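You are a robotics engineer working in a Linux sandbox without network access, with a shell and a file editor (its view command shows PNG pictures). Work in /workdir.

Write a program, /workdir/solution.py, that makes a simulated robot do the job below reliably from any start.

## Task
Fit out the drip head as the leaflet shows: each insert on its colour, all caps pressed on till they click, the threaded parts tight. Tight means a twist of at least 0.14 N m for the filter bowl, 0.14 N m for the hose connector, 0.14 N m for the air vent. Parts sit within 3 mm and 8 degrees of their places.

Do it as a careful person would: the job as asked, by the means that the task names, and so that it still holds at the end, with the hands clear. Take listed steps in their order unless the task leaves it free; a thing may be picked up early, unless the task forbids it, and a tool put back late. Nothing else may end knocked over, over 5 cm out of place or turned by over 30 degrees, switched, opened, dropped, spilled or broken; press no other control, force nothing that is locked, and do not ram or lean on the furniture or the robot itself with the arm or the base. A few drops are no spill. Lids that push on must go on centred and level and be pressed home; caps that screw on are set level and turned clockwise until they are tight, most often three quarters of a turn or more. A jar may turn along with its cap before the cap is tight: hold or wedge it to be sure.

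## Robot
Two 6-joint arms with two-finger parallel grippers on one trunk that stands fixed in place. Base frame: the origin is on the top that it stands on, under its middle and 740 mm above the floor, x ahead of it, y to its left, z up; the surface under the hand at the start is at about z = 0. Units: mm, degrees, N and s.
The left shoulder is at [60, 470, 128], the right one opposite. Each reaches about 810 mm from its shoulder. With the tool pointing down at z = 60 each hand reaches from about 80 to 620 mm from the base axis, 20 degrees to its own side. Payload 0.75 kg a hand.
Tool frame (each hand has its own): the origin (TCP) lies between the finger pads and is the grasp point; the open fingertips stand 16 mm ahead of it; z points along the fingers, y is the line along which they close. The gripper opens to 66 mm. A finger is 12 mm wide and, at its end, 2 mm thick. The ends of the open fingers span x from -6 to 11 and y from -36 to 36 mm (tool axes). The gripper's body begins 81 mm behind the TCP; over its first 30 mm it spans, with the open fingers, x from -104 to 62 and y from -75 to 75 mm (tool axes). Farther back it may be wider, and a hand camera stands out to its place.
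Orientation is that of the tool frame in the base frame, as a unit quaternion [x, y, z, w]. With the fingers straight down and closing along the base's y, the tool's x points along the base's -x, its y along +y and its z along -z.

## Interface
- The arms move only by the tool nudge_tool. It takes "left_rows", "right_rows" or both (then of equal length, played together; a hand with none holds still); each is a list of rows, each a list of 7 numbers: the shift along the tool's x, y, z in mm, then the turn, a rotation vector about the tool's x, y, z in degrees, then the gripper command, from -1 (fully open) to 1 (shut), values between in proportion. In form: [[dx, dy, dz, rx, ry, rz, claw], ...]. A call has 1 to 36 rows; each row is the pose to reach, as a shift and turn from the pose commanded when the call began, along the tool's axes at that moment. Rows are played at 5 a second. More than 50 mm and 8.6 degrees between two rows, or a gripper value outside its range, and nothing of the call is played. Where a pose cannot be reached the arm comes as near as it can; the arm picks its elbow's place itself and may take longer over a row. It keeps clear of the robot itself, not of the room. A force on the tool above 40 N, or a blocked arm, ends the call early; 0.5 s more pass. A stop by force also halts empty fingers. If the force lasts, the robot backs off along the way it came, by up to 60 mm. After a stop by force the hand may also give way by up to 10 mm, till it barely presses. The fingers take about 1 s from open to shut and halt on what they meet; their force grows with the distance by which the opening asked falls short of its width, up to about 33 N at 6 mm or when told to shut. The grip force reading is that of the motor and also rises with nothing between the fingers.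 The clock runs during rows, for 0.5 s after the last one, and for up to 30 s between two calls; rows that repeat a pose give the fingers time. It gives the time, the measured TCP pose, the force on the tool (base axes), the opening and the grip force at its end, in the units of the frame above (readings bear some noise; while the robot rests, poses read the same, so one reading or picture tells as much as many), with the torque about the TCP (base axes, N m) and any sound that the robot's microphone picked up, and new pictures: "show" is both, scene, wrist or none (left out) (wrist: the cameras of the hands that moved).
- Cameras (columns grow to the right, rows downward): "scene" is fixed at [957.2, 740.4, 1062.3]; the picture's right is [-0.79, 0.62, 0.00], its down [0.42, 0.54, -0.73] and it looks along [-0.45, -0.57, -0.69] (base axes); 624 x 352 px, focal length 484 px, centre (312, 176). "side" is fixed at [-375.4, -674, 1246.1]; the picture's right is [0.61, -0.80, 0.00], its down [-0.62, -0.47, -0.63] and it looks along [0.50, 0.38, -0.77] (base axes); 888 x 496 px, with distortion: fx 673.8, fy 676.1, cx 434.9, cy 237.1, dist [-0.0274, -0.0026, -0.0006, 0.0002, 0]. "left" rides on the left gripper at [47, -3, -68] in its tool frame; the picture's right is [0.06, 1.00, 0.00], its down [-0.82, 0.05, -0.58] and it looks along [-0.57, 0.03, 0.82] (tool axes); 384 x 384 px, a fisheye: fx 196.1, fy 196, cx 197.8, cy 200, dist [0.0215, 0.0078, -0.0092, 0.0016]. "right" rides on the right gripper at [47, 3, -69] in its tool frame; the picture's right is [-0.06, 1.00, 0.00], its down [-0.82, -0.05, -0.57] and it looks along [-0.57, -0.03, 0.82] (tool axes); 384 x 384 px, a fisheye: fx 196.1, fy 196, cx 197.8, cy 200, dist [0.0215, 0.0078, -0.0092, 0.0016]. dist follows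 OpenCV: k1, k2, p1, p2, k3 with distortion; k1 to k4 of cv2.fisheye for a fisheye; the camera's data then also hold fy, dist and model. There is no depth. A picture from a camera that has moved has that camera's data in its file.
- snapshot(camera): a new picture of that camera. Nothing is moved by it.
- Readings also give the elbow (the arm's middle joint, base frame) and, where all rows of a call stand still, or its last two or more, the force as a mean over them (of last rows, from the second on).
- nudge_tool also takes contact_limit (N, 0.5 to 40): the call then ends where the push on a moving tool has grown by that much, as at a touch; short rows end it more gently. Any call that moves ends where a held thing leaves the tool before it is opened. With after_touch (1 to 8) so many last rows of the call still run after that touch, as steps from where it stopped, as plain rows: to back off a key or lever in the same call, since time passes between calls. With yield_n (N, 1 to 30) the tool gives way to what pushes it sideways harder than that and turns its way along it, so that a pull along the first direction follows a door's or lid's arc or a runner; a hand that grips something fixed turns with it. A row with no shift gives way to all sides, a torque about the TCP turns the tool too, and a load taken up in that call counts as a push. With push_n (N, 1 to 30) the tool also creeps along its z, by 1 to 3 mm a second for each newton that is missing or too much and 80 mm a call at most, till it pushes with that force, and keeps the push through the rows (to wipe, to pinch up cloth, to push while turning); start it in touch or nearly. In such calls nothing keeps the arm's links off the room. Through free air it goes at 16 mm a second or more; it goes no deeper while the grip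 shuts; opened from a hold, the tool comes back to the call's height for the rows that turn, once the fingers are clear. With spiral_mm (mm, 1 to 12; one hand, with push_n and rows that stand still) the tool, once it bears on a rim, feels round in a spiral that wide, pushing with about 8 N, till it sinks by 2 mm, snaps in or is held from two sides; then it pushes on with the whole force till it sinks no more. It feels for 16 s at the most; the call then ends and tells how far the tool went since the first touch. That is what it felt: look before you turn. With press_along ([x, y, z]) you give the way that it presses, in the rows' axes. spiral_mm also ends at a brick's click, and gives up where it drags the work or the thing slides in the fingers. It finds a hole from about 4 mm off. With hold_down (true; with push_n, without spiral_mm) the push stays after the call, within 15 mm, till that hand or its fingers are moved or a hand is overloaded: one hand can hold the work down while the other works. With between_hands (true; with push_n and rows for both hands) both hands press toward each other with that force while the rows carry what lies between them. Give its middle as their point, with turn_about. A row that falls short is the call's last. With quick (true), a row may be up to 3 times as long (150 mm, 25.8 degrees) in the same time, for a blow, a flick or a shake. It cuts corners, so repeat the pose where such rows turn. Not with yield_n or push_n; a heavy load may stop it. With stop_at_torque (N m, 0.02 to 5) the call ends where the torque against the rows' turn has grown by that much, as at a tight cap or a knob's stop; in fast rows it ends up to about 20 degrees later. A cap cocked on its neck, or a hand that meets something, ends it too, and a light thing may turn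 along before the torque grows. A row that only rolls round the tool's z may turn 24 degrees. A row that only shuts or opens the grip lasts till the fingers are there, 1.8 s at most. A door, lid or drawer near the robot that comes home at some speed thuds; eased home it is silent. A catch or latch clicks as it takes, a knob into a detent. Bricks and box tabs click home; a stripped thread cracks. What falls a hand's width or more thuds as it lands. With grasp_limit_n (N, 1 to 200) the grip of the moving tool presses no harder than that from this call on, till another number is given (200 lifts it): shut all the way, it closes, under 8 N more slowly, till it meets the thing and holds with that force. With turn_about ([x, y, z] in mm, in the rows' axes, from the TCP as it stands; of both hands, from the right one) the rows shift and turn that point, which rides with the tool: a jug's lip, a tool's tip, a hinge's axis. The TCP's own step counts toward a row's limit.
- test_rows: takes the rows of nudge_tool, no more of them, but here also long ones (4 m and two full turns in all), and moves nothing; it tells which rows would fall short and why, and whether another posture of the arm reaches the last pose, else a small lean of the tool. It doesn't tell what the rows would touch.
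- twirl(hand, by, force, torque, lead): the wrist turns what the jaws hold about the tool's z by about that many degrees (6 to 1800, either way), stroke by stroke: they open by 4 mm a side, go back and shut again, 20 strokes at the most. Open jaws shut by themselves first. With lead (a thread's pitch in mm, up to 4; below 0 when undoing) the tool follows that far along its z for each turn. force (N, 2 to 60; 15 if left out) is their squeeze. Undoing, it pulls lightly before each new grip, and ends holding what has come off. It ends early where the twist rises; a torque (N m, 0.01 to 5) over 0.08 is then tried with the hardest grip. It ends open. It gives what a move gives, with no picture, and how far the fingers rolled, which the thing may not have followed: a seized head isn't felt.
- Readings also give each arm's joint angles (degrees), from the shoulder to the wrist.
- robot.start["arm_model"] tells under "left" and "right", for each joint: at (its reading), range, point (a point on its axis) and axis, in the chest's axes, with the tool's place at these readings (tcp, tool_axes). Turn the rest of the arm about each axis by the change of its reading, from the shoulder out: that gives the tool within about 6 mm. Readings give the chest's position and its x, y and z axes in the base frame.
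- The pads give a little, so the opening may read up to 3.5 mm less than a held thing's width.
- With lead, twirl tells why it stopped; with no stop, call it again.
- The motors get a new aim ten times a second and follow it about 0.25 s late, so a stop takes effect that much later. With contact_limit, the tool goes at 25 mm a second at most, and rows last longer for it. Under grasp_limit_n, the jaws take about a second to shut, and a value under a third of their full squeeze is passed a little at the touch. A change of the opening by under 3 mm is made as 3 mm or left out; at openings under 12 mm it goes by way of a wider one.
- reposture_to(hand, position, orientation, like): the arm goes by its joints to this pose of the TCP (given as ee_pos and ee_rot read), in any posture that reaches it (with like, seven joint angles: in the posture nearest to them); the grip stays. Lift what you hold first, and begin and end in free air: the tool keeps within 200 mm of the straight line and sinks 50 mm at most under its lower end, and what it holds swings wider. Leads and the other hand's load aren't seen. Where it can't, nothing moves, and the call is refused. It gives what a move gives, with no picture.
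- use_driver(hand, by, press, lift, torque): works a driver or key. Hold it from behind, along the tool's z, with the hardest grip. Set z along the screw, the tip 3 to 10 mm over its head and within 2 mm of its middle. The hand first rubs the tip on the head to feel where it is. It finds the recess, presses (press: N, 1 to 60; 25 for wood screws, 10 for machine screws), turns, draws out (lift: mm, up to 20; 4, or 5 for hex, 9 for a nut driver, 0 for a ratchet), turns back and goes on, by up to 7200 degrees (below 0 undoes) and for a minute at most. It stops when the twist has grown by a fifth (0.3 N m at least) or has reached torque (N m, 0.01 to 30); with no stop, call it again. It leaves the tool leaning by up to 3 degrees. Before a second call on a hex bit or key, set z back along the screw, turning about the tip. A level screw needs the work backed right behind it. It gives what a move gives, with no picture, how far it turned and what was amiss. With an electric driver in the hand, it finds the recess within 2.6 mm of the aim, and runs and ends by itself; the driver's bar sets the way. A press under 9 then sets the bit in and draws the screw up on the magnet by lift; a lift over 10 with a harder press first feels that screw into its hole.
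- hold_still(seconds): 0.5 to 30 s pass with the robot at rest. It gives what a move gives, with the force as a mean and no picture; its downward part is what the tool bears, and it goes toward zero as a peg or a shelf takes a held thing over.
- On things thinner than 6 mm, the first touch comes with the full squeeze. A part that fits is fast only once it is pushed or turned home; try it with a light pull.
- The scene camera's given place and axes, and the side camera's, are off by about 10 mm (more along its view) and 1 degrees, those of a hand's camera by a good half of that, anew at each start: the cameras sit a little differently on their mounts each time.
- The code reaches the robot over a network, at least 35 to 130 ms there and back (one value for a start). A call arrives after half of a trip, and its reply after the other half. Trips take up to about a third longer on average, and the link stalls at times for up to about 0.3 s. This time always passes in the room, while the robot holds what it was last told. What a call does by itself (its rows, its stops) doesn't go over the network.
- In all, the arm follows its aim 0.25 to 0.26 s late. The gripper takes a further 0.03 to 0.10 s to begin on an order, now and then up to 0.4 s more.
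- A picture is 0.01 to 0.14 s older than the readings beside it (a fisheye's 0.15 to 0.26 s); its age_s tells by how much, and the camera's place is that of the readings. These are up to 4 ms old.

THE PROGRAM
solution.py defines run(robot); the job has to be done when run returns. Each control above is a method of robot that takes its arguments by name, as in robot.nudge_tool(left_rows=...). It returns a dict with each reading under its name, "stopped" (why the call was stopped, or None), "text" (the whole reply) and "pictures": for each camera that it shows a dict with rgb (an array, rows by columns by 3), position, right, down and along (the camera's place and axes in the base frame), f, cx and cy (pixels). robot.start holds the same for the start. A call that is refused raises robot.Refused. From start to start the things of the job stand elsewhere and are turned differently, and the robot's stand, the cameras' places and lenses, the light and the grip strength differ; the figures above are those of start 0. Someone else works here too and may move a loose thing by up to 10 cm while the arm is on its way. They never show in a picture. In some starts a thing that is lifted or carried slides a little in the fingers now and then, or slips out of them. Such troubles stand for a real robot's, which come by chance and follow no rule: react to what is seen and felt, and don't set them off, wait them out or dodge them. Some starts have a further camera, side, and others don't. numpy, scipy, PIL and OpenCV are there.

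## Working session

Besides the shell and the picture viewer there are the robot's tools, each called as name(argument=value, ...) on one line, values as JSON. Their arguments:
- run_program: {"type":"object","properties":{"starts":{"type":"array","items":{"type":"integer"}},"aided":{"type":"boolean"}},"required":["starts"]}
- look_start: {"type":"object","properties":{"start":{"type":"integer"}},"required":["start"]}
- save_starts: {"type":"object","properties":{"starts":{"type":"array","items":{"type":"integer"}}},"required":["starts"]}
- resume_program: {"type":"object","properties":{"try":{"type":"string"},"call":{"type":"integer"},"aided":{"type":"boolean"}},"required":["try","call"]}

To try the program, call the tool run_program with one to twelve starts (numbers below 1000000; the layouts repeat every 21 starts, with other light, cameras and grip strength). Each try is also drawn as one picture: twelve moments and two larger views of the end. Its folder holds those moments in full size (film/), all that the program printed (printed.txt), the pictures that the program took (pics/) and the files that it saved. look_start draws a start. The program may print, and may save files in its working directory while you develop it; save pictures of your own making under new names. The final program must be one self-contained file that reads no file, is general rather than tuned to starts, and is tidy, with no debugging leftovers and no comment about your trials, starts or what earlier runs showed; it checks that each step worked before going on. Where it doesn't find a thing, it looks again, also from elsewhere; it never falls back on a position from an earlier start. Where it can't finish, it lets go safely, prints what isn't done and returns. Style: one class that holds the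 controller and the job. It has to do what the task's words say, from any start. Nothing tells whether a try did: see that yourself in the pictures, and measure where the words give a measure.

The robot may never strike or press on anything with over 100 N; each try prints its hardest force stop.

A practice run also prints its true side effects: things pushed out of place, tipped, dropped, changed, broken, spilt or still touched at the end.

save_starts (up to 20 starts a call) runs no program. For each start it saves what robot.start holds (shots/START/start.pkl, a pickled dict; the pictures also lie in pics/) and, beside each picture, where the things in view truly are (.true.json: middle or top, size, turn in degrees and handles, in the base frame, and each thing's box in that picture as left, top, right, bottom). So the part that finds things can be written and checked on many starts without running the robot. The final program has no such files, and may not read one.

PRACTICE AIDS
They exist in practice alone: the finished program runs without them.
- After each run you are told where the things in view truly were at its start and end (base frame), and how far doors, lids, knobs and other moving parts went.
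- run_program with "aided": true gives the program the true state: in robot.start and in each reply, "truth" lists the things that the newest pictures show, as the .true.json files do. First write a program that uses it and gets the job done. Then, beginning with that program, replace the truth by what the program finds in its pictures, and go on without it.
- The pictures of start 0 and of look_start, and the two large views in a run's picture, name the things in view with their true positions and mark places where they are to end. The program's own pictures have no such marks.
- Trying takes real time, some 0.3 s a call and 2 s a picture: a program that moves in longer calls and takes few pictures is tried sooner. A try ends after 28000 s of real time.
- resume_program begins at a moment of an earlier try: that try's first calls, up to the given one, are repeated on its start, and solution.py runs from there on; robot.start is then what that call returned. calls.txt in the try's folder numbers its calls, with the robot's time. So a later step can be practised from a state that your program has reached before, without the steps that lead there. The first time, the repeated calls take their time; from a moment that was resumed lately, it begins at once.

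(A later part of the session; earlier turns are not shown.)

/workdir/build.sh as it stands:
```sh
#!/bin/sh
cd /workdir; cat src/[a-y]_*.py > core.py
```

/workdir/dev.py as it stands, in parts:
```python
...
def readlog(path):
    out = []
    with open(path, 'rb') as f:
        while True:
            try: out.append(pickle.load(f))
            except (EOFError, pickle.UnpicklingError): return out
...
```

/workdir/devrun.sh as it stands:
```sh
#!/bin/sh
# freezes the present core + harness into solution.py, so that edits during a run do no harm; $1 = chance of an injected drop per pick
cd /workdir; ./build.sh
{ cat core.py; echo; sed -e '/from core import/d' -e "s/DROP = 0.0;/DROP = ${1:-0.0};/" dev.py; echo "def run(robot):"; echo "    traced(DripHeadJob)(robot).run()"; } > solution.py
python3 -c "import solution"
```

```bash
cd /workdir && cat offline.py | head -60; sed -n 345,351p runs/025_start283/calls.txt | cut -c1-900; cat src/c_core.py
```

```text
import os; os.environ['OPENBLAS_NUM_THREADS']='1'
import pickle,time
from core import *
from lib0 import save,up,load,truth
np.set_printoptions(precision=2,suppress=True,linewidth=200)
def job(start): return DripHeadJob(Record(start=start))
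def viewof(j,h,r):
    if 'left_ee_pos' in r: j.reading=r
    return j.view(h,r)
def gam(im,k=2): return up((255*(np.clip(im,0,255)/255)**.75).astype(np.uint8),k)
def dots(v,px,k=2,col=(0,255,0)):
    for p in px: cv2.circle(v,tuple(((p+.5)*k-.5).round().astype(int)),1,col,-1)
from dev import readlog
def pics(run,ns,k=1.5,cols=3,crop=None,name='a'):
    L=readlog(f'runs/{run}/log.pkl'); ims=[]
    for n in ns:
        e=[l for l in L[1:] if l[4]['n']==n][0]; p=list(e[2]['pictures'].values())[0]['rgb']
        if crop: p=p[crop[1]:crop[3],crop[0]:crop[2]]
        im=gam(p,k); cv2.putText(im,f'{n} {e[3]}',(4,18),0,.6,(255,255,255),2); ims.append(im)
    sheet(ims,cols,name)
def sheet(ims,cols,name='a'):
    ims=ims+[0*ims[0]]*(-len(ims)%cols)
    save(name,np.vstack([np.hstack(ims[i:i+cols]) for i in range(0,len(ims),cols)]))
def plot(series,title='',size=(420,320)):
    W,H=size; im=np.full((H,W,3),255,np.uint8)
    X=np.concatenate([np.asarray(s[0],float) for s in series]);Y=np.concatenate([np.asarray(s[1],float) for s in series])
    x0,x1,y0,y1=X.min(),X.max()+1e-9,Y.min(),Y.max()+1e-9
    f=lambda x,y:(int(45+(x-x0)/(x1-x0)*(W-60)),int(H-25-(y-y0)/(y1-y0)*(H-50)))
    for t in np.linspace(0,1,5):
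        x,y=x0+t*(x1-x0),y0+t*(y1-y0)
        cv2.line(im,f(x,y0),f(x,y1),(225,)*3); cv2.line(im,f(x0,y),f(x1,y),(225,)*3)
        cv2.putText(im,f'{x:.3g}',(f(x,y0)[0]-14,H-8),0,.38,(0,0,0)); cv2.putText(im,f'{y:.3g}',(2,f(x0,y)[1]+4),0,.38,(0,0,0))
    for s,c in zip(series,[(220,0,0),(0,0,220),(0,150,0),(200,120,0),(150,0,150),(0,150,150)]*3):
        P=[f(x,y) for x,y in zip(*s)]
        for a,b in zip(P,P[1:]): cv2.line(im,a,b,c,1,cv2.LINE_AA)
        for a in P: cv2.circle(im,a,2,c,-1)
    cv2.putText(im,title,(50,15),0,.5,(0,0,0)); return im
import glob
def restore(run,n=None):
    L=readlog(f'runs/{run}/log.pkl'); j=job(L[0][2])
    f=sorted(glob.glob(f'runs/{run}/state_*.pkl'),key=lambda s:int(s.split('_')[-1][:-4]))
    d=pickle.load(open(f[-1] if n is None else f'runs/{run}/state_{n}.pkl','rb'))
    for k in ('head','sightings'): setattr(j,k,d[k])
    for h in HANDS: j.arms[h].__dict__.update({k:v for k,v in d['arms'][h].__dict__.items() if k in('offsets','mount','finger_fits')})
    return j,L
def views(j,L,tag=None,ns=None):
    out=[]
    for l in L[1:]:
        if (tag is None or l[3]==tag) and (ns is None or l[4]['n'] in ns) and l[2].get('pictures'):
            for h in l[2]['pictures']:
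                if h in HANDS: v=viewof(j,h,l[2]); v.n=l[4]['n']; v.truth=l[2].get('truth'); out.append(v)
    return out
def pix(v,P): return project(v.lens,carry(np.linalg.inv(v.camera),P))
def closeup(v,P,size=70,px=280):
    """Perspective crop around a point, world-up at the top."""
    d=unit(P-v.camera[:3,3]); r=unit(np.cross(d,UP)); u=np.cross(r,d); g=np.linspace(-size/2,size/2,px)
    G=P+g[None,:,None]*r-g[:,None,None]*u
    return gam(cv2.remap(v.lens['rgb'],pix(v,G).astype(np.float32),None,cv2.INTER_CUBIC),1),G
345 701.7 s nudge_tool
346 702.7 s nudge_tool
347 704.5 s nudge_tool
348 706.4 s nudge_tool
349 711.4 s nudge_tool
350 712.5 s nudge_tool
351 713.7 s nudge_tool
class DripHeadJob:
    """The controller of both arms and the job that they do."""

    class Setback(Exception):
        """A step did not work out; it may be tried again."""

    def __init__(self, robot):
        self.robot = robot
        self.reading = robot.start
        self.arms = {hand: self.new_arm(hand) for hand in HANDS}
        self.head = None
        self.sightings = []
        self.fitted = []
        self.parts = []
        self.upset = set()
        self.barred = []
        self.wood_seen = np.zeros(MAP_SIZE, bool)
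        self.walls = self.table = self.rack = None
        self.cells = np.stack(np.meshgrid(*map(np.arange, (*MAP_SIZE, 1)), indexing="ij"), -1)[:, :, 0] * MAP_CELL + MAP_CORNER
        self.chance = np.random.default_rng(0)
        self.clicks = 0

    def new_arm(self, hand):
        camera = self.reading["pictures"][hand]
        tool = pose(self.reading[hand + "_ee_pos"], Rotation.from_quat(self.reading[hand + "_ee_rot"]).as_matrix())
        seen = pose(camera["position"], turn(rotvec(np.array([camera["right"], camera["down"], camera["along"]]).T)))
        mount = np.linalg.inv(tool) @ seen
        rays = unproject(camera, np.stack(np.meshgrid(*map(np.arange, camera["rgb"].shape[1::-1])), -1))
        return Record(given_mount=mount, mount=mount, offsets=np.zeros(6), local=np.eye(4),
                      command=pose(tool[:3, 3] + 3.5 * UP, tool[:3, :3]), doubt=0.8,
                      opening=FULL_OPENING, held=None, hold=None, rays=rays, finger_fits=[])

    # ------------------------------------------------------------------ motion

    def call(self, name, **arguments):
        try:
            reply = getattr(self.robot, name)(**arguments)
        except self.robot.Refused as refusal:
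            raise self.Setback(f"a call was refused: {refusal}")
        if "left_ee_pos" in reply:
            self.reading = reply
        self.clicks += any(sound in str(reply.get("heard")) for sound in ("snap", "click"))
        return reply

    def joints(self, hand):
        """The joint angles as read, sharpened by the finer reading of the tool's place."""
        coarse = np.delete(np.array(self.reading[hand + "_joint angles"], float), 2) * JOINT_SIGN[hand]
        rates = tool_rates(hand, coarse)
        miss = self.reading[hand + "_ee_pos"] - forward(hand, coarse)[:3, 3]
        return coarse + rates @ np.linalg.solve(rates.T @ rates + 3 * np.eye(3), miss)

    def width(self, hand):
        return self.reading[hand + "_gripper_width"]

    def tool(self, hand):
        """Where the tool truly is: the calibrated arm, corrected by the last look at the head."""
        arm = self.arms[hand]
        return forward(hand, self.joints(hand) + arm.offsets) @ arm.local

    def rows(self, hand, aims, opening):
        steps = unstep(np.linalg.inv(self.arms[hand].command) @ aims).round(4)
        return [[*row.tolist(), float(1 - 2 * opening / FULL_OPENING)] for row in steps]

    def send(self, hand, aims, show="none", swing=8.3, **options):
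        """Sends rows for the commanded poses, in as many calls as it takes, and keeps track of the last."""
        arm, poses = self.arms[hand], []
        for start, aim in zip([arm.command, *aims], aims):
            poses += self.between(start, aim, 48, swing)
        while poses:
            batch, poses = poses[:36], poses[36:]
            rows = self.rows(hand, batch, arm.opening)
            reply = self.call("nudge_tool", **{hand + "_rows": rows}, show="none" if poses else show, **options)
            arm.command = pose(batch[-1][:3, 3], turn(rotvec(batch[-1][:3, :3])))
            if reply["stopped"] or any("reach" in key for key in reply):
                joints = self.joints(hand)
                arm.command, arm.doubt = forward(hand, joints - 0.75 * slack(joints)[0]), 0.7
                break
        return reply

    def play(self, hand, poses, opening=None, rest=0, push=0.0, free=False, **options):
        """Moves through true poses, one a row, leading each joint by its sag and its friction play.

        With push (N, one value or one a row) the joints are led further, by as much as presses straight down that hard.
        Where the tool ends in free air, its miss corrects the record of the commanded pose.
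        """
        arm, now = self.arms[hand], self.joints(hand)
        if opening is not None:
            arm.opening = float(np.clip(opening, 0, FULL_OPENING))
        path = inverse(hand, np.array(poses) @ np.linalg.inv(arm.local)) - arm.offsets
        sag, play = slack(now)
        lag, aims = np.clip(inverse(hand, arm.command) + sag - now, -play, play), []
        for change, joints, force in zip(np.diff(path, axis=0, prepend=now[None]), path, np.broadcast_to(push, len(path))):
            sag, play = slack(joints)
            lag = np.clip(lag + change * play / 0.1, -play, play)
            torques = -force * np.degrees(tool_rates(hand, joints, PINCH)[:, 2]) / 1000
            aims.append(joints - sag + lag + torques / JOINT_STIFFNESS)
        reply = self.send(hand, forward(hand, np.array(aims + aims[-1:] * rest)), **options)
        if free and not reply["stopped"]:
            miss = np.clip(self.joints(hand) - path[-1], -1, 1)
            arm.command, arm.doubt = forward(hand, inverse(hand, arm.command) + arm.doubt * miss), max(0.3, 0.6 * arm.doubt)
        return reply

    def between(self, start, goal, stride, swing=6.5):
        """Poses along the straight way, the start left out."""
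        shift, spin = goal[:3, 3] - start[:3, 3], rotvec(goal[:3, :3] @ start[:3, :3].T)
        count = int(max(1, np.ceil(np.linalg.norm(shift) / stride), np.ceil(np.linalg.norm(spin) / swing)))
        return [pose(start[:3, 3] + k / count * shift, turn(k / count * spin) @ start[:3, :3]) for k in range(1, count + 1)]

    def go(self, hand, *goals, stride=38.0, opening=None, look=False):
        """Moves through the goals in free air; gives the view from the last one if asked to look."""
        poses = [self.tool(hand)]
        for goal in goals:
            poses += self.between(poses[-1], goal, stride)
        return self.follow(hand, poses[1:], opening, look)

    def follow(self, hand, poses, opening=None, look=False):
        """Plays poses in free air, and backs off if it meets something."""
        held, options = self.arms[hand].held, {"show": "wrist", "rest": 1} if look else {}
        poses, reached = [self.tool(hand), *poses], 1
        for _ in range(3):
            reply = self.play(hand, poses[reached:], opening, free=True, **options)
            stop = reply["stopped"] or ""
            reached = np.linalg.norm(unstep(np.linalg.inv(self.tool(hand)) @ poses), axis=1).argmin()
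            harmless = "left the tool" in stop and not held or "force" in stop and stretch(hand, poses[reached])
            if not harmless or held and not self.grips(hand, held.kind):
                break
        if stop:
            if "left the tool" not in stop:
                self.play(hand, poses[max(0, reached - 2):reached + 1][::-1])
            raise self.Setback(f"the {hand} hand was stopped: {stop}")
        if np.linalg.norm(self.tool(hand)[:3, 3] - poses[-1][:3, 3]) > 30:
            raise self.Setback(f"the {hand} hand fell short of its goal")
        if look:
            return self.view(hand, reply) if hand in reply["pictures"] else self.snap(hand)

    def sweep(self, hand, start, goal):
        """Poses along the joints' even way between two poses, without the sag of that way."""
        joints = inverse(hand, np.array([start, goal]))
        for count in range(1, 200):
            share = np.linspace(0, 1, count + 1)
            poses = forward(hand, joints[0] + share[:, None] * (joints[1] - joints[0]))
            poses[:, 2, 3] = np.maximum(poses[:, 2, 3], np.interp(share, (0, 1), (start[2, 3], goal[2, 3])))
            strides = unstep(np.linalg.inv(poses[:-1]) @ poses[1:])
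            if np.linalg.norm(strides[:, :3], axis=1).max() < 36 and np.linalg.norm(strides[:, 3:], axis=1).max() < 7:
                break
        return [*poses[1:-1], goal]

    def raised(self, hand, low, height):
        """The pose above this one at the height, or as near to that as the arm reaches."""
        ladder = shifted(low, np.linspace(max(0, height - low[2, 3]), 0, 20)[:, None] * UP)
        reached = (joint_margin(hand, ladder) > 3) & ((stretch(hand, ladder) < 6) | (ladder[:, 2, 3] < low[2, 3] + 70))
        return ladder[reached.argmax()] if reached.any() else low

    def travel(self, hand, goal, opening=None, look=False):
        """Moves up, over all things and down to the goal, drawing the arm in where the way is narrow."""
        arm, start = self.arms[hand], self.tool(hand)
        height = max([66] + [c[4] for c in self.head_solids()]) + 40 + (GRIPS[arm.held.kind][0] if arm.held else 0)
        ways = []
        if np.linalg.norm((goal - start)[:2, 3]) < 15 and np.linalg.norm(rotvec(goal[:3, :3] @ start[:3, :3].T)) < 12:
            return self.go(hand, goal, stride=20, opening=opening, look=look)
        for higher, nearer in ((0, 0), (0, 60), (60, 0), (60, 130), (130, 130)):
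            above_start, above_goal = (self.raised(hand, end, height + higher) for end in (start, goal))
            over = self.sweep(hand, above_start, above_goal)
            if nearer:
                via = over[(len(over) - 1) // 2]
                via = shifted(via, nearer * unit((SHOULDER[hand] - via[:3, 3]) * (1, 1, 0)))
                if joint_margin(hand, via) < 0:
                    continue
                over = self.sweep(hand, above_start, via) + self.sweep(hand, via, above_goal)
            up = self.between(start, above_start, 30) if above_start[2, 3] > start[2, 3] + 8 else []
            down = self.between(above_goal, goal, 25) if above_goal[2, 3] > goal[2, 3] else []
            room = self.clearance(np.array(over), arm.opening, arm.held, carried=arm.hold).min()
            ways.append((room + 3 * min(0, joint_margin(hand, np.array(over)).min()), up + over + down))
            if ways[-1][0] > 15:
                break
        return self.follow(hand, max(ways, key=lambda way: way[0])[1], opening, look)

    def roll(self, hand, degrees, swing, rest=0, **options):
        """Turns the wrist alone, clockwise as seen from behind the hand, by this swing a row."""
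        count = int(np.ceil(abs(degrees) / swing))
        angles = np.r_[np.arange(1, count + 1) / count, np.ones(rest)] * degrees
        return self.send(hand, spun(self.arms[hand].command, angles), swing=24, **options)

    def grip(self, hand, opening, rest=0, **options):
        arm = self.arms[hand]
        arm.opening = float(np.clip(opening, 0, FULL_OPENING))
        return self.send(hand, np.array([arm.command] * (1 + rest)), **options)

    # ------------------------------------------------------------------ pictures

    def snap(self, hand):
        return self.view(hand, self.call("snapshot", camera=hand))

    def view(self, hand, reply):
        """A hand camera's picture, balanced on the table's wood, with the arm's state at that time."""
        arm, lens = self.arms[hand], reply["pictures"][hand]
        image = cv2.GaussianBlur(lens["rgb"].astype(np.float32), (0, 0), 0.5)
        view = Record(hand=hand, lens=lens, image=image, joints=self.joints(hand), width=self.width(hand),
                      camera=self.tool(hand) @ arm.mount)
        view.free = view.beyond_hand = self.past_the_hand(view)
        if arm.held:
            view.free = view.free * ~grown(silhouette(view, self.tool(hand) @ arm.hold, SHAPES[arm.held.kind]), 6)
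        red, green, blue = image[view.free > 0].T
        woody = (red > 1.1 * green) & (red < 1.6 * green) & (green > 1.15 * blue) & (green < 2.4 * blue) & (red > 90)
        if woody.sum() > 500:
            image *= (WOOD / np.median(image[view.free > 0][woody], 0)).astype(np.float32)
        view.tints = tints(image, lens["rgb"][..., :2].min(2) > 240)
        return view

    def past_the_hand(self, view):
        """1 where the picture shows something other than the lens's rim or the gripper."""
        arm = self.arms[view.hand]
        shade = ((arm.rays[..., 2] < 0.47) | (arm.rays @ arm.mount[2, :3] < 0.1)).astype(np.uint8)
        for side in (-1, 1):
            for corners in FINGER_SHADE:
                rim = np.concatenate(np.linspace(corners, np.roll(corners, -1, 0), 8, endpoint=False, axis=1))
                rim = (rim + (0, view.width / 2, 0)) * (1, side, 1)
                cv2.fillPoly(shade, [project(view.lens, carry(np.linalg.inv(arm.mount), rim)).round().astype(np.int32)], 1)
        shade[[0, -1]] = shade[:, [0, -1]] = 1
        return 1 - cv2.dilate(shade, np.ones((5, 5), np.uint8)).astype(np.float32)

    # ------------------------------------------------------------------ calibration

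    def measure_mount(self, view):
        """Finds where the camera sits on its hand from the outlines of the empty fingers."""
        arm = self.arms[view.hand]
        points = np.vstack([np.linspace(a, b, n) for a, b, n in FINGER_EDGES]) + (0, view.width / 2, 0)
        tangents = np.vstack([np.tile(unit(np.subtract(b, a)), (n, 1)) for a, b, n in FINGER_EDGES])
        points, tangents = np.vstack([points, points * (1, -1, 1)]), np.vstack([tangents, tangents * (-1, 1, -1)])

        def edges(body, _=None):
            return (points, *image_normals(view.lens, body, points, tangents), np.full((len(points), 3), 60.0))

        origin = pose(arm.given_mount[:3, 3])
        guesses = np.stack(np.meshgrid(*(np.arange(-n, n + 1, 3.0) for n in (15, 12, 21))), -1).reshape(-1, 3)
        pixels = project(view.lens, (points - origin[:3, 3] - guesses[:, None]) @ arm.given_mount[:3, :3])
        across, light = 4 * edges(np.linalg.inv(arm.given_mount))[2], np.log(view.image.mean(2) + 30)
        support = np.clip(sample(light, pixels + across) - sample(light, pixels - across), -0.7, 0.7).sum(1)
        guess = shifted(arm.given_mount, guesses[support.argmax()])
        fit = track(view, np.linalg.inv(guess), edges, (6, 6, 6, 0.6, 0.6, 0.6), (6, 4, 3, 2, 2), origin)
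        if fit.share < 0.5:
            return False
        arm.finger_fits.append((np.linalg.inv(fit.pose), origin, self.weights(fit.information, 0.15, 0.2)))
        if len(arm.finger_fits) == 1:
            arm.mount = arm.finger_fits[0][0]
        return True

    @staticmethod
    def weights(information, shift, swing):
        """Whitens the misses of a fitted pose, allowing for this much error of the model as well."""
        spread = np.linalg.inv(information + 1e-4 * np.eye(6)) + np.diag([shift ** 2] * 3 + [swing ** 2] * 3)
        return np.linalg.cholesky(np.linalg.inv(spread)).T

    def head_solids(self):
        return HEAD_CYLINDERS + [c for part in self.fitted for c in placed(SHAPES[part.kind], *part.seat)]

    def head_edges(self, view, body):
        cylinders = self.head_solids()
        eye, axes = np.linalg.inv(body)[:3, 3], body[:3, :3]
        points, tangents, owners = edge_points(eye, HEAD_CYLINDERS, HEAD_BOXES[:2])
        on_box = owners >= len(HEAD_CYLINDERS)
        owners = owners + on_box * (len(cylinders) - len(HEAD_CYLINDERS))
        pixels, normals = image_normals(view.lens, body, points, tangents)
        keep = sample(view.free, pixels) > 0.99
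        points, pixels, normals, owners, on_box = (a[keep] for a in (points, pixels, normals, owners, on_box))
        paints = np.array([COLOURS[c[5]] for c in cylinders] + [COLOURS["grey"]] * len(HEAD_BOXES) + [COLOURS["board"]])
        hits = [cast(eye, unproject(view.lens, pixels + s * normals) @ axes, cylinders, HEAD_BOXES) for s in (-2.2, -0.6, 0.6, 2.2)]
        colours = [paints[index] * np.where(end, 1, 0.72)[:, None] for _, index, end in hits]
        distance = np.linalg.norm(points - eye, axis=1)
        seen = (((hits[1][1] == owners) | (hits[2][1] == owners)) & (np.minimum(hits[1][0], hits[2][0]) > distance - 7)
                & np.all([(h[1] < len(HEAD_CYLINDERS)) | (h[1] >= len(cylinders)) for h in hits], 0))
        plain = np.all(colours[0] == colours[1], 1) & np.all(colours[2] == colours[3], 1)
        contrasts = colours[3] - colours[0]
        size = np.linalg.norm(contrasts, axis=1)
        keep = seen & np.where(on_box, size > 80, plain & (size > 28))
        return points[keep], pixels[keep], normals[keep], contrasts[keep]

    def sight_head(self, view, rough=False, head=None):
        """Measures the camera's pose against the head; what the arm's model lacks becomes its local correction."""
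        arm = self.arms[view.hand]
        modelled = forward(view.hand, view.joints + arm.offsets)
        body = np.linalg.inv(modelled @ arm.mount) @ (self.head if head is None else head)
        spread, reaches = ((25, 25, 15, 8, 8, 6), (12, 10, 8, 6, 4, 3, 2, 2)) if rough else ((2, 2, 2, 0.5, 0.5, 0.5), (5, 3, 2))
        for _ in range(3 if rough else 1):
            fit = track(view, body, lambda b, _: self.head_edges(view, b), spread, reaches, np.linalg.inv(body))
            if fit.count >= 50 and fit.share >= 0.45:
                break
            body = fit.pose
        else:
            return None
        view.camera = self.head @ np.linalg.inv(fit.pose)
        arm.local = np.linalg.inv(modelled) @ view.camera @ np.linalg.inv(arm.mount)
        return Record(hand=view.hand, joints=view.joints, head=fit.pose, weights=self.weights(fit.information, 0.6, 0.2),
                      count=fit.count, share=fit.share)

    def calibrate(self):
        """Solves for the head's place, the joint offsets and the cameras' mounts from all sightings."""
        def unpack(x):
            return pose((x[0], x[1], 0), axis_turn(2, x[2])), dict(zip(HANDS, x[3:].reshape(2, 12)))

        def mount(hand, errors):
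            given = self.arms[hand].given_mount
            return pose(given[:3, 3] + errors[6:9], turn(errors[9:]) @ given[:3, :3])

        def misses(x):
            head, errors = unpack(x)
            out = []
            for hand, arm in self.arms.items():
                out.append(errors[hand] / (1.1, 0.6, 0.6, 2.5, 2, 2.5, 6, 6, 9, 0.5, 0.5, 0.5))
                for measured, origin, weights in arm.finger_fits:
                    out.append(weights @ unstep(np.linalg.inv(origin) @ measured @ np.linalg.inv(mount(hand, errors[hand])) @ origin))
                own = [s for s in self.sightings if s.hand == hand]
                if own:
                    cameras = forward(hand, np.array([s.joints for s in own]) + errors[hand][:6]) @ mount(hand, errors[hand])
                    gaps = unstep(np.linalg.inv(cameras) @ head @ np.linalg.inv([s.head for s in own]))
                    out.append(np.einsum("nij,nj->ni", [s.weights for s in own], gaps).ravel())
            return np.concatenate(out)

        start = [*self.head[:2, 3], rotvec(self.head[:3, :3])[2]]
        for arm in self.arms.values():
            start += [*arm.offsets, *(arm.mount - arm.given_mount)[:3, 3], *rotvec(arm.mount[:3, :3] @ arm.given_mount[:3, :3].T)]
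        self.head, errors = unpack(least_squares(misses, start, loss="soft_l1", f_scale=2, max_nfev=12).x)
        for hand, arm in self.arms.items():
            arm.offsets, arm.mount, arm.local = errors[hand][:6], mount(hand, errors[hand]), np.eye(4)

    def spot_head(self, view):
        """The head's rough pose, from its pattern of coloured rings; None if it is not in view."""
        grid = level_grid(view, 39, 3.0, 150)
        maps = {c: cv2.GaussianBlur(sample(view.tints[c] * view.free, pixels_of(view, grid)), (0, 0), 2.5)
                for c in (*INSERTS, "grey")}
        marks = ([(x, y, np.minimum(maps[c], 0.2) + 0.2 * maps[c]) for x, y, c in OUTLETS if c in INSERTS]
                 + [(0, y, np.minimum(maps["grey"], 0.2)) for y in (-50, 0, 50)])
        support, head = best_placement(grid, marks, range(0, 360, 4))
        return head if support > 1.1 else None
```

```bash
cd /workdir && cat > t83.py <<'E'
from offline import *
L=readlog('runs/025_start283/log.pkl')
for l in L[1:]:
    if l[4]['n'] in (347,348):
        r=l[2]; print(l[4]['n'], r['left_ee_pos'], r['left_joint angles'], r['left_force'], r['left_gripper_width'])
E
python3 t83.py; grep -n "def stretch" -A8 core.py; cat src/d_survey.py src/f_plan.py
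```

```text
347 [479.9, 97.8, 89.4] [42.5, 46.4, 0.0, 44.1, -2.7, 88.8, -0.6] [-3.4, 2.5, -10.1] 14.7
348 [469.1, 95.3, 147.0] [43.4, 45.3, 0.0, 35.2, -2.6, 98.5, 11.5] [-25.4, 24.4, -10.7] 14.7
204:def stretch(hand, tool):
205-    """By how many degrees the elbow is straighter than is good: its friction then reads as a large force on the tool."""
206-    return np.maximum(ELBOW_BENT - inverse(hand, tool)[..., 2], 0)
207-
208-
209-def hand_axes(heading, pitch=0.0):
210-    """Tool axes with the camera looking toward the heading, and the fingers pitched that way from straight down."""
211-    return axis_turn(2, heading) @ axis_turn(1, 180 - np.asarray(pitch, float))
212-

    # ------------------------------------------------------------------ finding the head

    def overlook(self, hand, point, distance, swing=0.0, pitch=0.0):
        """The tool pose whose camera has this point in the middle of its free field."""
        axes = hand_axes(bearing(hand, point) + swing, pitch)
        return pose(np.asarray(point, float) - distance * axes[:, 2] - axes @ self.arms[hand].given_mount[:3, 3], axes)

    def park(self, hand):
        goal = pose((300, np.sign(SHOULDER[hand][1]) * 440, 230), hand_axes(0))
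        if np.linalg.norm((self.tool(hand) - goal)[:3, 3]) > 40:
            self.travel(hand, goal)

    def find_head(self):
        """Looks over the table till the head is found, first roughly and then by its edges."""
        for hand, x, y in (("right", 320, -110), ("left", 320, 90), ("right", 300, -260), ("left", 300, 260),
                           ("right", 200, -110), ("left", 200, 110)):
            point, swing = (x, y, 39), -bearing(hand, (x, y)) / 2
            for distance in (230, 200, 180):
                view = self.look_at(hand, point, distance, swing)
                self.head = view and self.spot_head(view)
                if self.head is None:
                    break
                centred = np.linalg.norm(self.head[:2, 3] - point[:2]) < 50
                sighting = self.sight_head(view, rough=True) if centred else None
                if sighting:
                    self.sightings.append(sighting)
                    self.calibrate()
                    return
                point = carry(self.head, (0, 0, 39))
        raise self.Setback("the drip head was not found")

    def reachable_overlook(self, hand, point, distance, swing=0.0, pitch=0.0):
        """The same, with less swing and another pitch as far as the reach calls for it."""
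        goals = [self.overlook(hand, point, distance, swing * share, pitch + more) for share, mores in
                 ((1, (0, 6, -6, 12)), (0.6, (6, -6, 12, -12, 20)), (0.3, (12, 20, 28)), (0, (-12, -20, 20, 28, 36, 44)))
                 for more in mores]
        return next((goal for goal in goals if joint_margin(hand, goal) > 8 and not stretch(hand, goal)), None)

    def look_at(self, hand, point, distance, swing=0.0, pitch=0.0):
        """The view of a point from above; None if this hand can't get there safely."""
        goal = self.reachable_overlook(hand, point, distance, swing, pitch)
        if goal is None or self.clearance(goal[None], FULL_OPENING)[0] < 10:
            return None
        try:
            self.park(HANDS[hand == "left"])
            return self.travel(hand, goal, FULL_OPENING, look=True)
        except self.Setback:
            return None

    def calibrate_arm(self, hand):
        """Sights the head from several postures."""
        side = np.sign(SHOULDER[hand][1])
        for farther in (0, 15, 30):
            for y, distance, swing, pitch in ((10, 200, 30, 0), (40, 150, 60, 0), (0, 150, 85, 10), (30, 170, 10, 25),
                                              (50, 140, -15, 0), (30, 160, -55, 5), (60, 190, 30, -8)):
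                point = carry(self.head, (0, side * y + 50 * (side > 0), 39))
                view = self.look_at(hand, point, distance + farther, side * swing, pitch)
                if view:
                    self.measure_mount(view)
                    self.learn_from(view)
            if sum(s.hand == hand for s in self.sightings) > 4:
                return
        raise self.Setback(f"the {hand} hand could not be calibrated on the drip head")

    def learn_from(self, view):
        known = sum(s.hand == view.hand for s in self.sightings)
        sighting = known > 2 and self.sight_head(view) or self.sight_head(view, True, None if known else self.spot_head(view))
        if sighting:
            self.sightings.append(sighting)
            self.calibrate()

    # ------------------------------------------------------------------ planning

    def clearance(self, tools, opening, ignored=None, carried=None):
        """For each tool pose, the room between the hand (with what it carries) and the nearest obstacle."""
        points, room = hand_points(opening)
        if carried is not None:
            points, room = np.vstack([points, carried[:3, 3]]), np.r_[room, GRIPS[ignored.kind][1] / 2]
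        points = np.einsum("nij,pj->npi", tools[:, :3, :3], points) + tools[:, None, :3, 3]
        solids = list(STANDS)
        for part in self.parts:
            if part is not ignored:
                length, radius = SHAPES[part.kind][-1][2], max(c[0] for c in SHAPES[part.kind])
                if tip_of(part.pose) != 90:
                    solids.append((*middle(part)[:2], radius, 0, max(part.pose[2, 3], carry(part.pose, length * UP)[2])))
                else:
                    solids += [(x, y, radius + 1, 0, z + radius) for x, y, z in carry(part.pose, np.outer((0.1, 0.5, 0.9), length * UP))]
        gaps = [points[..., 2] + 5 * (room == 0)]
        if self.head is not None:
            solids += [(*carry(self.head, (x, y, 0))[:2], radius, 0, z1) for x, y, radius, _, z1, _ in self.head_solids()]
        if self.rack is not None:
            solids += [(*carry(self.rack, (x, y, 0))[:2], *rest) for x, y, *rest in RACK_COLLARS]
        gaps += [box_gap(frame, box, points) for frame, box in self.boxes()]
        if self.walls is not None:
            cells = np.clip((points - MAP_CORNER)[..., :2] / MAP_CELL, 0, np.subtract(MAP_SIZE, 1))
            lean = np.radians(np.where(np.abs(points[..., 1]) < SHOULDER["left"][1], 25, 0))
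            gaps.append(sample(self.walls, cells[..., ::-1]) * np.cos(lean) + points[..., 2] * np.sin(lean) - 5)
        low, high = points.min((0, 1)), points.max((0, 1))
        for x, y, radius, _, top in solids:
            if np.all(np.maximum(low - (x, y, top), (x, y, 0) - high) < (radius + 60, radius + 60, 60)):
                beside, above = np.hypot(points[..., 0] - x, points[..., 1] - y) - radius, points[..., 2] - top
                gaps.append(np.where((beside > 0) & (above > 0), np.hypot(beside, above), np.maximum(beside, above)))
        return (np.min(gaps, 0) - room).min(1)

    def best_tool(self, hand, part, bodies, hold, opening):
        """The cost, pose and room of the best tool that has the part, at one of these poses, in this hold."""
        tools = np.concatenate([spun(body, np.arange(0, 360, 10.0)) for body in bodies]) @ np.linalg.inv(hold)
        tools = tools[(np.abs(tools[:, 2, 1]) < 0.36) & (tools[:, 2, 2] < -0.45)]
        margin = np.minimum(joint_margin(hand, tools) + 3, joint_margin(hand, shifted(tools, 55 * UP)))
        usable = margin > 4
        for refused in self.barred:
            usable &= np.linalg.norm(((tools - refused) * (70, 70, 70, 1))[:, :3], axis=1).max(1) > 10
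        tools, margin = tools[usable], margin[usable]
        if not len(tools):
            return np.inf, None, None
        joints, room = inverse(hand, tools), self.clearance(tools, opening, part)
        cost = (np.where(room < -2, np.inf, 0.25 * np.maximum(8 - room, 0) ** 2) + 0.01 * np.maximum(25 - margin, 0) ** 2
                + 0.015 * stretch(hand, shifted(tools, 55 * UP)) ** 2 + 0.05 * stretch(hand, shifted(tools, 20 * UP)) ** 2
                + np.abs(joints[:, 5]) / 120 + np.abs(joints[:, 3]) / 40 + 60 * np.abs(tools[:, 2, 1])
                + 1.5 * part.failures * self.chance.random(len(tools)))
        return cost.min(), tools[cost.argmin()], room[cost.argmin()]

    def ways_to_take(self, part, start, slants):
        """For each hand and slant, the best way to take the part from this pose."""
        kind, bodies, ways = part.kind, [start], []
        length, (height, width) = SHAPES[kind][-1][2], GRIPS[kind]
        if kind in REVERSIBLE:
            bodies.append(start @ pose(length * UP, axis_turn(1, 180)))
        for hand in HANDS:
            for slant in slants:
                options = []
                for higher, spare, extra in ((0, 16, 0), (0, 9, 2), (min(5, length - height - 3), 9, 5)):
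                    hold = nominal_hold(kind, slant, height + higher if abs(slant) < 120 else max(length - height, length / 3))
                    cost, tool, room = self.best_tool(hand, part, bodies, hold, width + spare)
                    options.append(Record(cost=cost + extra + abs(abs(slant) - abs(slants[0])) / 12, hand=hand, hold=hold,
                                          pick=tool, room=room, opening=width + spare))
                    if cost < 4 or tool is None:
                        break
                ways.append(min(options, key=lambda way: way.cost))
        return [way for way in ways if way.cost < np.inf]

    def moves_to(self, part, ways, goal):
        """The best of these ways to put the part at the goal, as a list of one move or none."""
        moves = []
        for way in sorted(ways, key=lambda way: way.cost):
            if not moves or way.cost < moves[0].cost:
                cost, tool, _ = self.best_tool(way.hand, part, [goal], way.hold, GRIPS[part.kind][1] + 8)
                if way.cost + cost < (moves[0].cost if moves else np.inf):
                    moves = [Record(**{**vars(way), "cost": way.cost + cost, "goal": goal, "body": tool @ way.hold})]
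        return moves

    def first_moves(self, part, start, seat, spots, relays):
        """The first moves of chains that take a part from a pose to its seat, by way of free spots if need be."""
        tip, moves = tip_of(start), []
        if tip == 0:
            moves = self.moves_to(part, self.ways_to_take(part, start, (0,) if part.kind in THREADED else SLANTS[0, 0]), seat)
        for next_tip in (0, 90)[:relays]:
            to_beat = min([move.cost for move in moves], default=np.inf)
            if (tip, next_tip) not in SLANTS or to_beat < 12 + tip / 5:
                continue
            ways = [way for way in self.ways_to_take(part, start, SLANTS[tip, next_tip]) if way.cost + 6 < to_beat]
            for spot in spots:
                for heading in range(0, 360, 60 if next_tip else 360):
                    for move in self.moves_to(part, ways, resting(part.kind, spot, 0, next_tip, heading)):
                        later = self.first_moves(part, move.goal, seat, [spot], next_tip // 90)
                        move.cost += 6 + min([other.cost for other in later], default=np.inf)
                        moves += [move] if move.cost < to_beat else []
                if len(moves) > 4:
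                    break
        return moves

    def plan(self, part, seat):
        """The cheapest first move for a part, of those that the robot admits."""
        for spare in (6, 0):
            self.barred = []
            while moves := self.first_moves(part, part.pose, seat, self.free_spots(part, seat), 2):
                move = min(moves, key=lambda move: move.cost)
                refused = [tool for tool in (move.pick, move.body @ np.linalg.inv(move.hold))
                           if not self.admitted(move.hand, tool, move.opening, spare)]
                if not refused:
                    return move
                self.barred += refused
        raise self.Setback(f"there is no safe way to move the {part.kind} part")

    def admitted(self, hand, tool, opening, spare):
        """Whether the robot, which keeps wide of its own body, lets the hand down to this pose with so much to spare."""
        arm = self.arms[hand]
        toward = min(((x, y, tool[2, 3]) - tool[:3, 3] for x, y, *_ in STANDS), key=np.linalg.norm)
        if np.linalg.norm(toward) > 210:
            return True
        self.park(HANDS[hand == "left"])
        tool = shifted(tool, spare * unit(toward))
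        above = self.raised(hand, tool, 150)
        way = self.sweep(hand, self.raised(hand, self.tool(hand), 150), above)[::-4][::-1] + self.between(above, tool, 40)
        aims = forward(hand, inverse(hand, np.array(way)) - arm.offsets)
        reply = self.call("test_rows", **{hand + "_rows": self.rows(hand, aims, opening)})
        return str(len(way)) not in re.findall(r"\d+", reply["text"].split("(")[0])

    def stroke(self, hand, body, hold, width):
        """The longest free clockwise turn of the hand round a threaded part: the part's pose at its start, and its angle."""
        bodies = spun(body, np.arange(0, 360, 5.0))
        bodies = bodies[np.argsort(inverse(hand, bodies @ np.linalg.inv(hold))[:, 5])]
        tools = bodies @ np.linalg.inv(hold)
        room = np.where(joint_margin(hand, tools) > 0, self.clearance(tools, width + 9), -np.inf)
        runs = np.flatnonzero(np.diff(np.r_[0, room > min(5, room.max() - 4), 0])).reshape(-1, 2)
        if not len(runs):
            raise self.Setback(f"the {hand} hand has no room to turn")
        first, end = runs[np.diff(runs).argmax()]
        return bodies[first], 5.0 * max(1, end - first - 1)

    def free_spots(self, part, seat, count=30):
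        """Roomy spots on the table, the handiest first."""
        taken = ~self.table | np.any([box_gap(frame, box, self.cells) < 0 for frame, box in self.boxes()], 0)
        for x, y, radius in [c[:3] for c in STANDS] + [(*middle(p)[:2], 20) for p in self.parts if p is not part]:
            taken |= np.hypot(self.cells[..., 0] - x, self.cells[..., 1] - y) < radius
        room = cv2.distanceTransform((~taken).astype(np.uint8), cv2.DIST_L2, 5) * MAP_CELL
        detour = sum(np.linalg.norm(self.cells - end, axis=-1) for end in (middle(part), seat[:3, 3]))
        merit, spots = np.where(room > 40, np.minimum(room, 80) - detour / 12, -np.inf), []
        while len(spots) < count and merit.max() > -np.inf:
            spots.append(self.cells[np.unravel_index(merit.argmax(), MAP_SIZE)])
            merit[np.linalg.norm(self.cells - spots[-1], axis=-1) < 60] = -np.inf
        return spots
```

View /workdir/runs/025_start289/film.png

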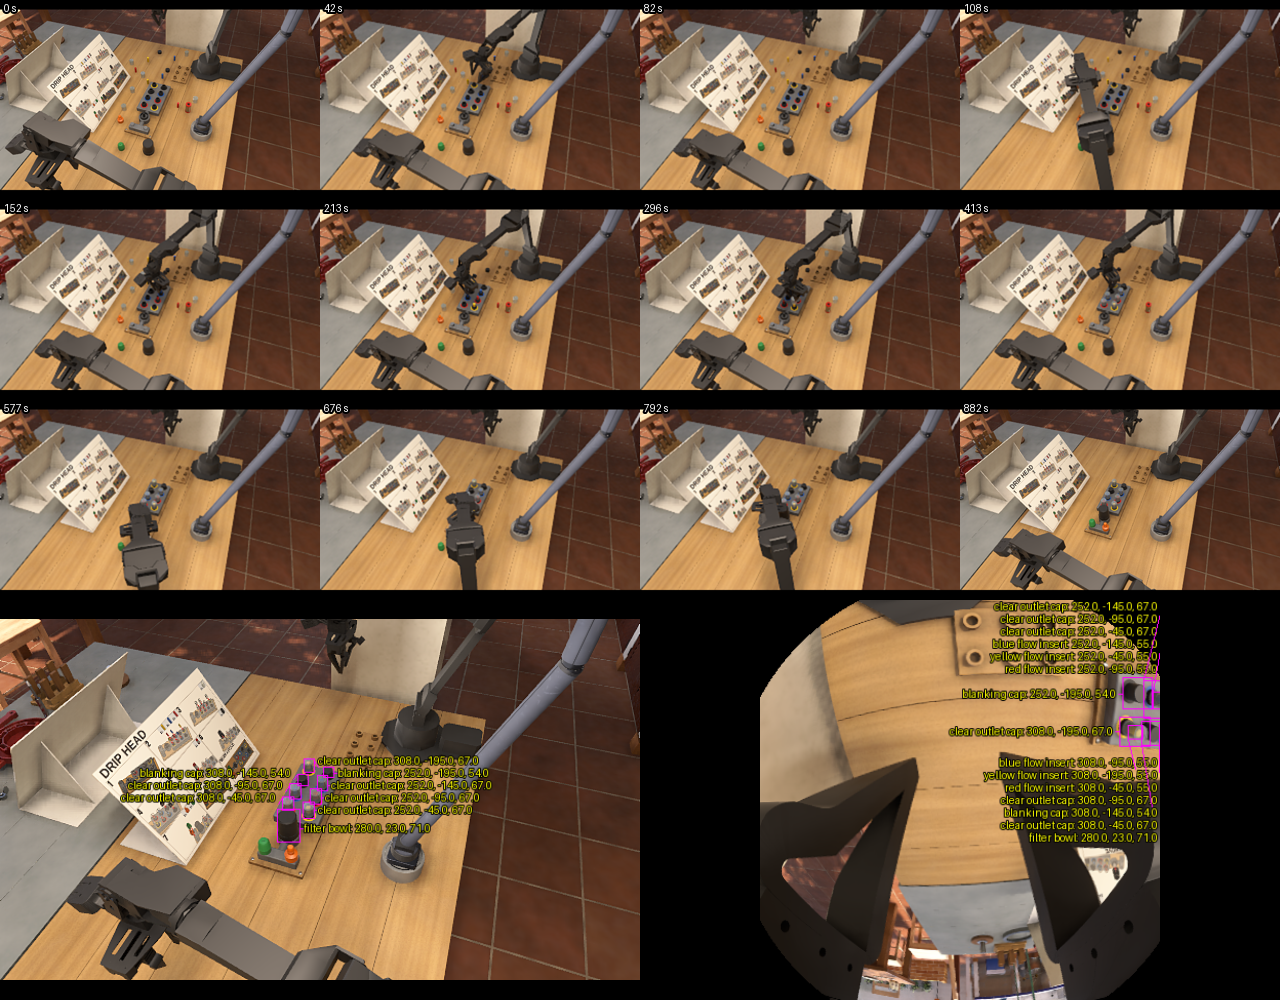

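```bash
cd /workdir && cat dev.py | cut -c1-220 && ./devrun.sh 0.12
```

```text
"""Development harness: logs all calls, saves checkpoints."""
import pickle, time, os, traceback, copy
import numpy as np
np.set_printoptions(precision=2, suppress=True, linewidth=200)
def make(Base):
    class Dev(Base):
        def __init__(s, robot, resume=None):
            s.log = [('start', {}, pickle.load(open(os.path.dirname(resume) + '/log.pkl', 'rb'))[2] if resume else robot.start, '')]; s.tag = ''; s.n = 0; s.known = {}
            if resume: s.robot = robot; s.clicks = 0
            else: super().__init__(robot)
            if resume:
                d = pickle.load(open(resume, 'rb')); s.__dict__.update(d); s.reading = robot.start
                from core import forward, slack
                for h, a in s.arms.items():
                    if not hasattr(a, 'command'): q = s.joints(h); a.command = forward(h, q - slack(q)[0]); a.doubt = .9
            s.truth = robot.start.get('truth'); s.t0 = time.time(); s.lf = open('log.pkl', 'wb'); pickle.dump(s.log[0], s.lf)
        def call(s, name, **k):
            r = super().call(name, **k); s.n += 1
            if 'truth' in r: s.truth = r['truth']
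            st = {h: dict(offsets=a.offsets, mount=a.mount, local=a.local) for h, a in s.arms.items()}
            st['head'] = s.head; st['n'] = s.n
            pickle.dump((name, k, r, s.tag, st), s.lf); s.lf.flush()
            return r
        def checkpoint(s, name=''):
            d = {k: v for k, v in s.__dict__.items() if k not in ('robot', 'log', 'lf', 'reading')}
            pickle.dump(d, open(f'state_{s.n}.pkl', 'wb')); s.say('checkpoint', s.n, name)
        def say(s, *a):
            with open('dev.txt', 'a') as f: print(f"[{s.n} t{s.reading['clock']:.0f}]", *a, file=f)
    return Dev
def readlog(path):
    out = []
    with open(path, 'rb') as f:
        while True:
            try: out.append(pickle.load(f))
            except (EOFError, pickle.UnpicklingError): return out
def traced(Base):
    from core import tip_of, unstep, carry, middle, PINCH, angle_between, UP, HANDS
    class T(make(Base)):
        def call(s, name, **k):
            h = 'left' if 'left_rows' in k else 'right'; rows = name == 'nudge_tool' and k.get(h + '_rows')
            if rows and s.fuse is not None and s.arms[h].held and rows[-1][6] > .99:
                if s.fuse > len(rows): s.fuse -= len(rows)
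                elif s.foot(h)[2] < 53 and s.tool(h)[2, 3] > 60 and len(rows) < 6: s.fuse = None
                else:
                    claw = 1 - (s.width(h) + 7) / 33; n = s.fuse; s.fuse = None; s.dropped = s.arms[h].held.kind
                    super().call(name, **{h + '_rows': (rows[:n - 1] + [rows[n - 1][:6] + [claw]] + [rows[min(n, len(rows) - 1)][:6] + [claw]])[:36]})
                    r = dict(super().call(name, **{h + '_rows': [[0] * 6 + [1]]}, show='scene')); r['stopped'] = 'FAKE: a held thing left the tool'
                    p = s.foot(h); s.say('   ! DROP', s.dropped, 'in head frame', carry(np.linalg.inv(s.head), p).round(), [t for t in s.near(p, 200) if t[0][:3] in {'cap': 'cle', 'screen': 'fil', 'bowl': 'fil'}.get(s.dr
                    return r
            r = super().call(name, **k)
            extra = {x: r[x] for x in r if x in ('stopped', 'heard') and r[x] or 'reach' in x}
            if extra: s.say('   !', extra)
            return r
        def near(s, p, d=30):
            T = [t for t in (s.truth or []) if np.linalg.norm(np.array(t['centre'])[:2] - p[:2]) < d]
            return [(t['name'][:9], t['centre'], t['tilt'], t['foot_top_z']) for t in T]
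        def plan(s, part, seat):
            m = super().plan(part, seat)
            s.say('plan', part.kind, middle(part), 'tip', tip_of(part.pose), m.hand, 'slant', round(np.degrees(np.arctan2(-m.hold[0, 2], -m.hold[2, 2]))), 'cost', round(m.cost, 1), 'direct' if m.goal is seat else f'RELAY
            return m
        def admitted(s, hand, tool, opening, spare):
            n = s.n; ok = super().admitted(hand, tool, opening, spare)
            if s.n > n: s.say('  admitted', ok, spare, tool[:3, 3], tool[:3, 0], tool[:3, 2])
            return ok
        def locate(s, view, part, *a, **k):
            old = part.pose; ok = super().locate(view, part, *a, **k); s.say('  locate', ok, part.pose[:3, 3], 'moved', (part.pose - old)[:3, 3]); return ok
        def measure_hold(s, view, *a):
            arm = s.arms[view.hand]; old = arm.hold; f = super().measure_hold(view, *a)
            s.say('  hold', arm.hold[:3, 3], arm.hold[:2, 2], 'd', (arm.hold - old)[:3, 3], f and (f.count, round(float(f.share), 2)), 'w', s.width(view.hand)); return f
        def sight_head(s, view, *a, **k):
            r = super().sight_head(view, *a, **k)
            if s.walls is not None: s.say('  head', r and (r.count, round(float(r.share), 2)), unstep(s.arms[view.hand].local))
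            return r
        def state(s, hand, goal=None):
            arm = s.arms[hand]; P = arm.hold[:3, 3] if arm.held else PINCH; t = s.tool(hand); out = ['z %.1f' % carry(t, P)[2]]
            if goal is not None: out += ['err', carry(t, P) - carry(goal, P), 'tilt %.1f' % angle_between(t[:3, 2], goal[:3, 2])]
            return out + ['F', s.reading[hand + '_force'], 'M', s.reading[hand + '_moment']]
        def descend(s, hand, goal, *a, **k):
            r = super().descend(hand, goal, *a, **k); s.say('  desc', *s.state(hand, goal)); return r
        def press(s, hand, body, force, *a, **k):
            r = super().press(hand, body, force, *a, **k); s.say('  press', force, r, *s.state(hand, s.holding(hand, body, body[2, 3]))); return r
        def release(s, hand, *a, **k):
            s.fuse = None; p = carry(s.tool(hand), PINCH); v = super().release(hand, *a, **k); s.say('  released', s.near(p)); return v
        def recover(s, *a, **k):
            import sys; s.say('SETBACK', sys._getframe(1).f_locals.get('trouble')); return super().recover(*a, **k)
        def retake(s, *a, **k):
            s.say('  retake'); return super().retake(*a, **k)
        def put_aside(s, *a, **k):
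            s.say('  put_aside'); return super().put_aside(*a, **k)
        DROP = 0.0; fuse = None
        def seize(s, part, move, *a, **k):
            if not hasattr(s, 'luck'): s.luck = np.random.default_rng(int(abs(s.head[0, 3]) * 1000))
            s.fuse = int(s.luck.integers(3, 36)) if s.luck.random() < s.DROP and part.kind != getattr(s, 'dropped', None) else None
            return super().seize(part, move, *a, **k)
        def screw(s, *a, **k):
            s.fuse = None; return super().screw(*a, **k)
        def fit(s, kind, spot, *a, **k):
            s.tag = kind; s.say('=====', kind, spot); r = super().fit(kind, spot, *a, **k); s.checkpoint(); return r
        def roll(s, hand, degrees, swing, *a, **k):
            r = super().roll(hand, degrees, swing, *a, **k)
            if degrees > 0: s.say('  roll %.0f q6 %.0f' % (degrees, s.joints(hand)[5]), *s.state(hand), 'w', s.width(hand))
            return r
        def seated(s, view, kind, seat):
            from core import SHAPES
            top = SHAPES[kind][-1]; s.say('  seated %.2f' % s.tinted_share(view, kind, seat, [(top[0] - 1, max(top[1], 23), top[2] - 1, top[3])])); return super().seated(view, kind, seat)
        def inspect(s, point, *a, **k):
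            r = super().inspect(point, *a, **k); s.say('  inspect', point.round(), r is not None, [(p.kind, *middle(p).round().astype(int).tolist(), tip_of(p.pose), round(float(p.votes), 1)) for p in s.parts if np.linalg
        def examine(s, view, part, *a):
            old = tip_of(part.pose); r = super().examine(view, part, *a)
            if old or tip_of(part.pose) or not r: s.say('  examine', part.kind, r, old, '->', tip_of(part.pose), part.pose[:3, 2], part.examined, s.near(middle(part)))
            return r
        def survey(s, hand, *a, **k):
            s.say('survey', hand, *a); return super().survey(hand, *a, **k)
        def run(s):
            try: super().run(); s.say('END', len(s.fitted))
            except Exception: s.say(traceback.format_exc()); s.say('END CRASH', len(s.fitted))
        def get_ready(s):
            s.tag = 'survey'; super().get_ready()
            for h, a in s.arms.items(): s.say(h, 'offs', a.offsets, (a.mount - a.given_mount)[:3, 3])
            s.say('head', unstep(s.head), [(p.kind, *middle(p).round().astype(int).tolist(), round(float(p.votes), 2)) for p in s.parts]); s.checkpoint()
    return T
def readlog0(run): return [pickle.load(open(f'/workdir/runs/{run}/log.pkl', 'rb'))[2]]
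```

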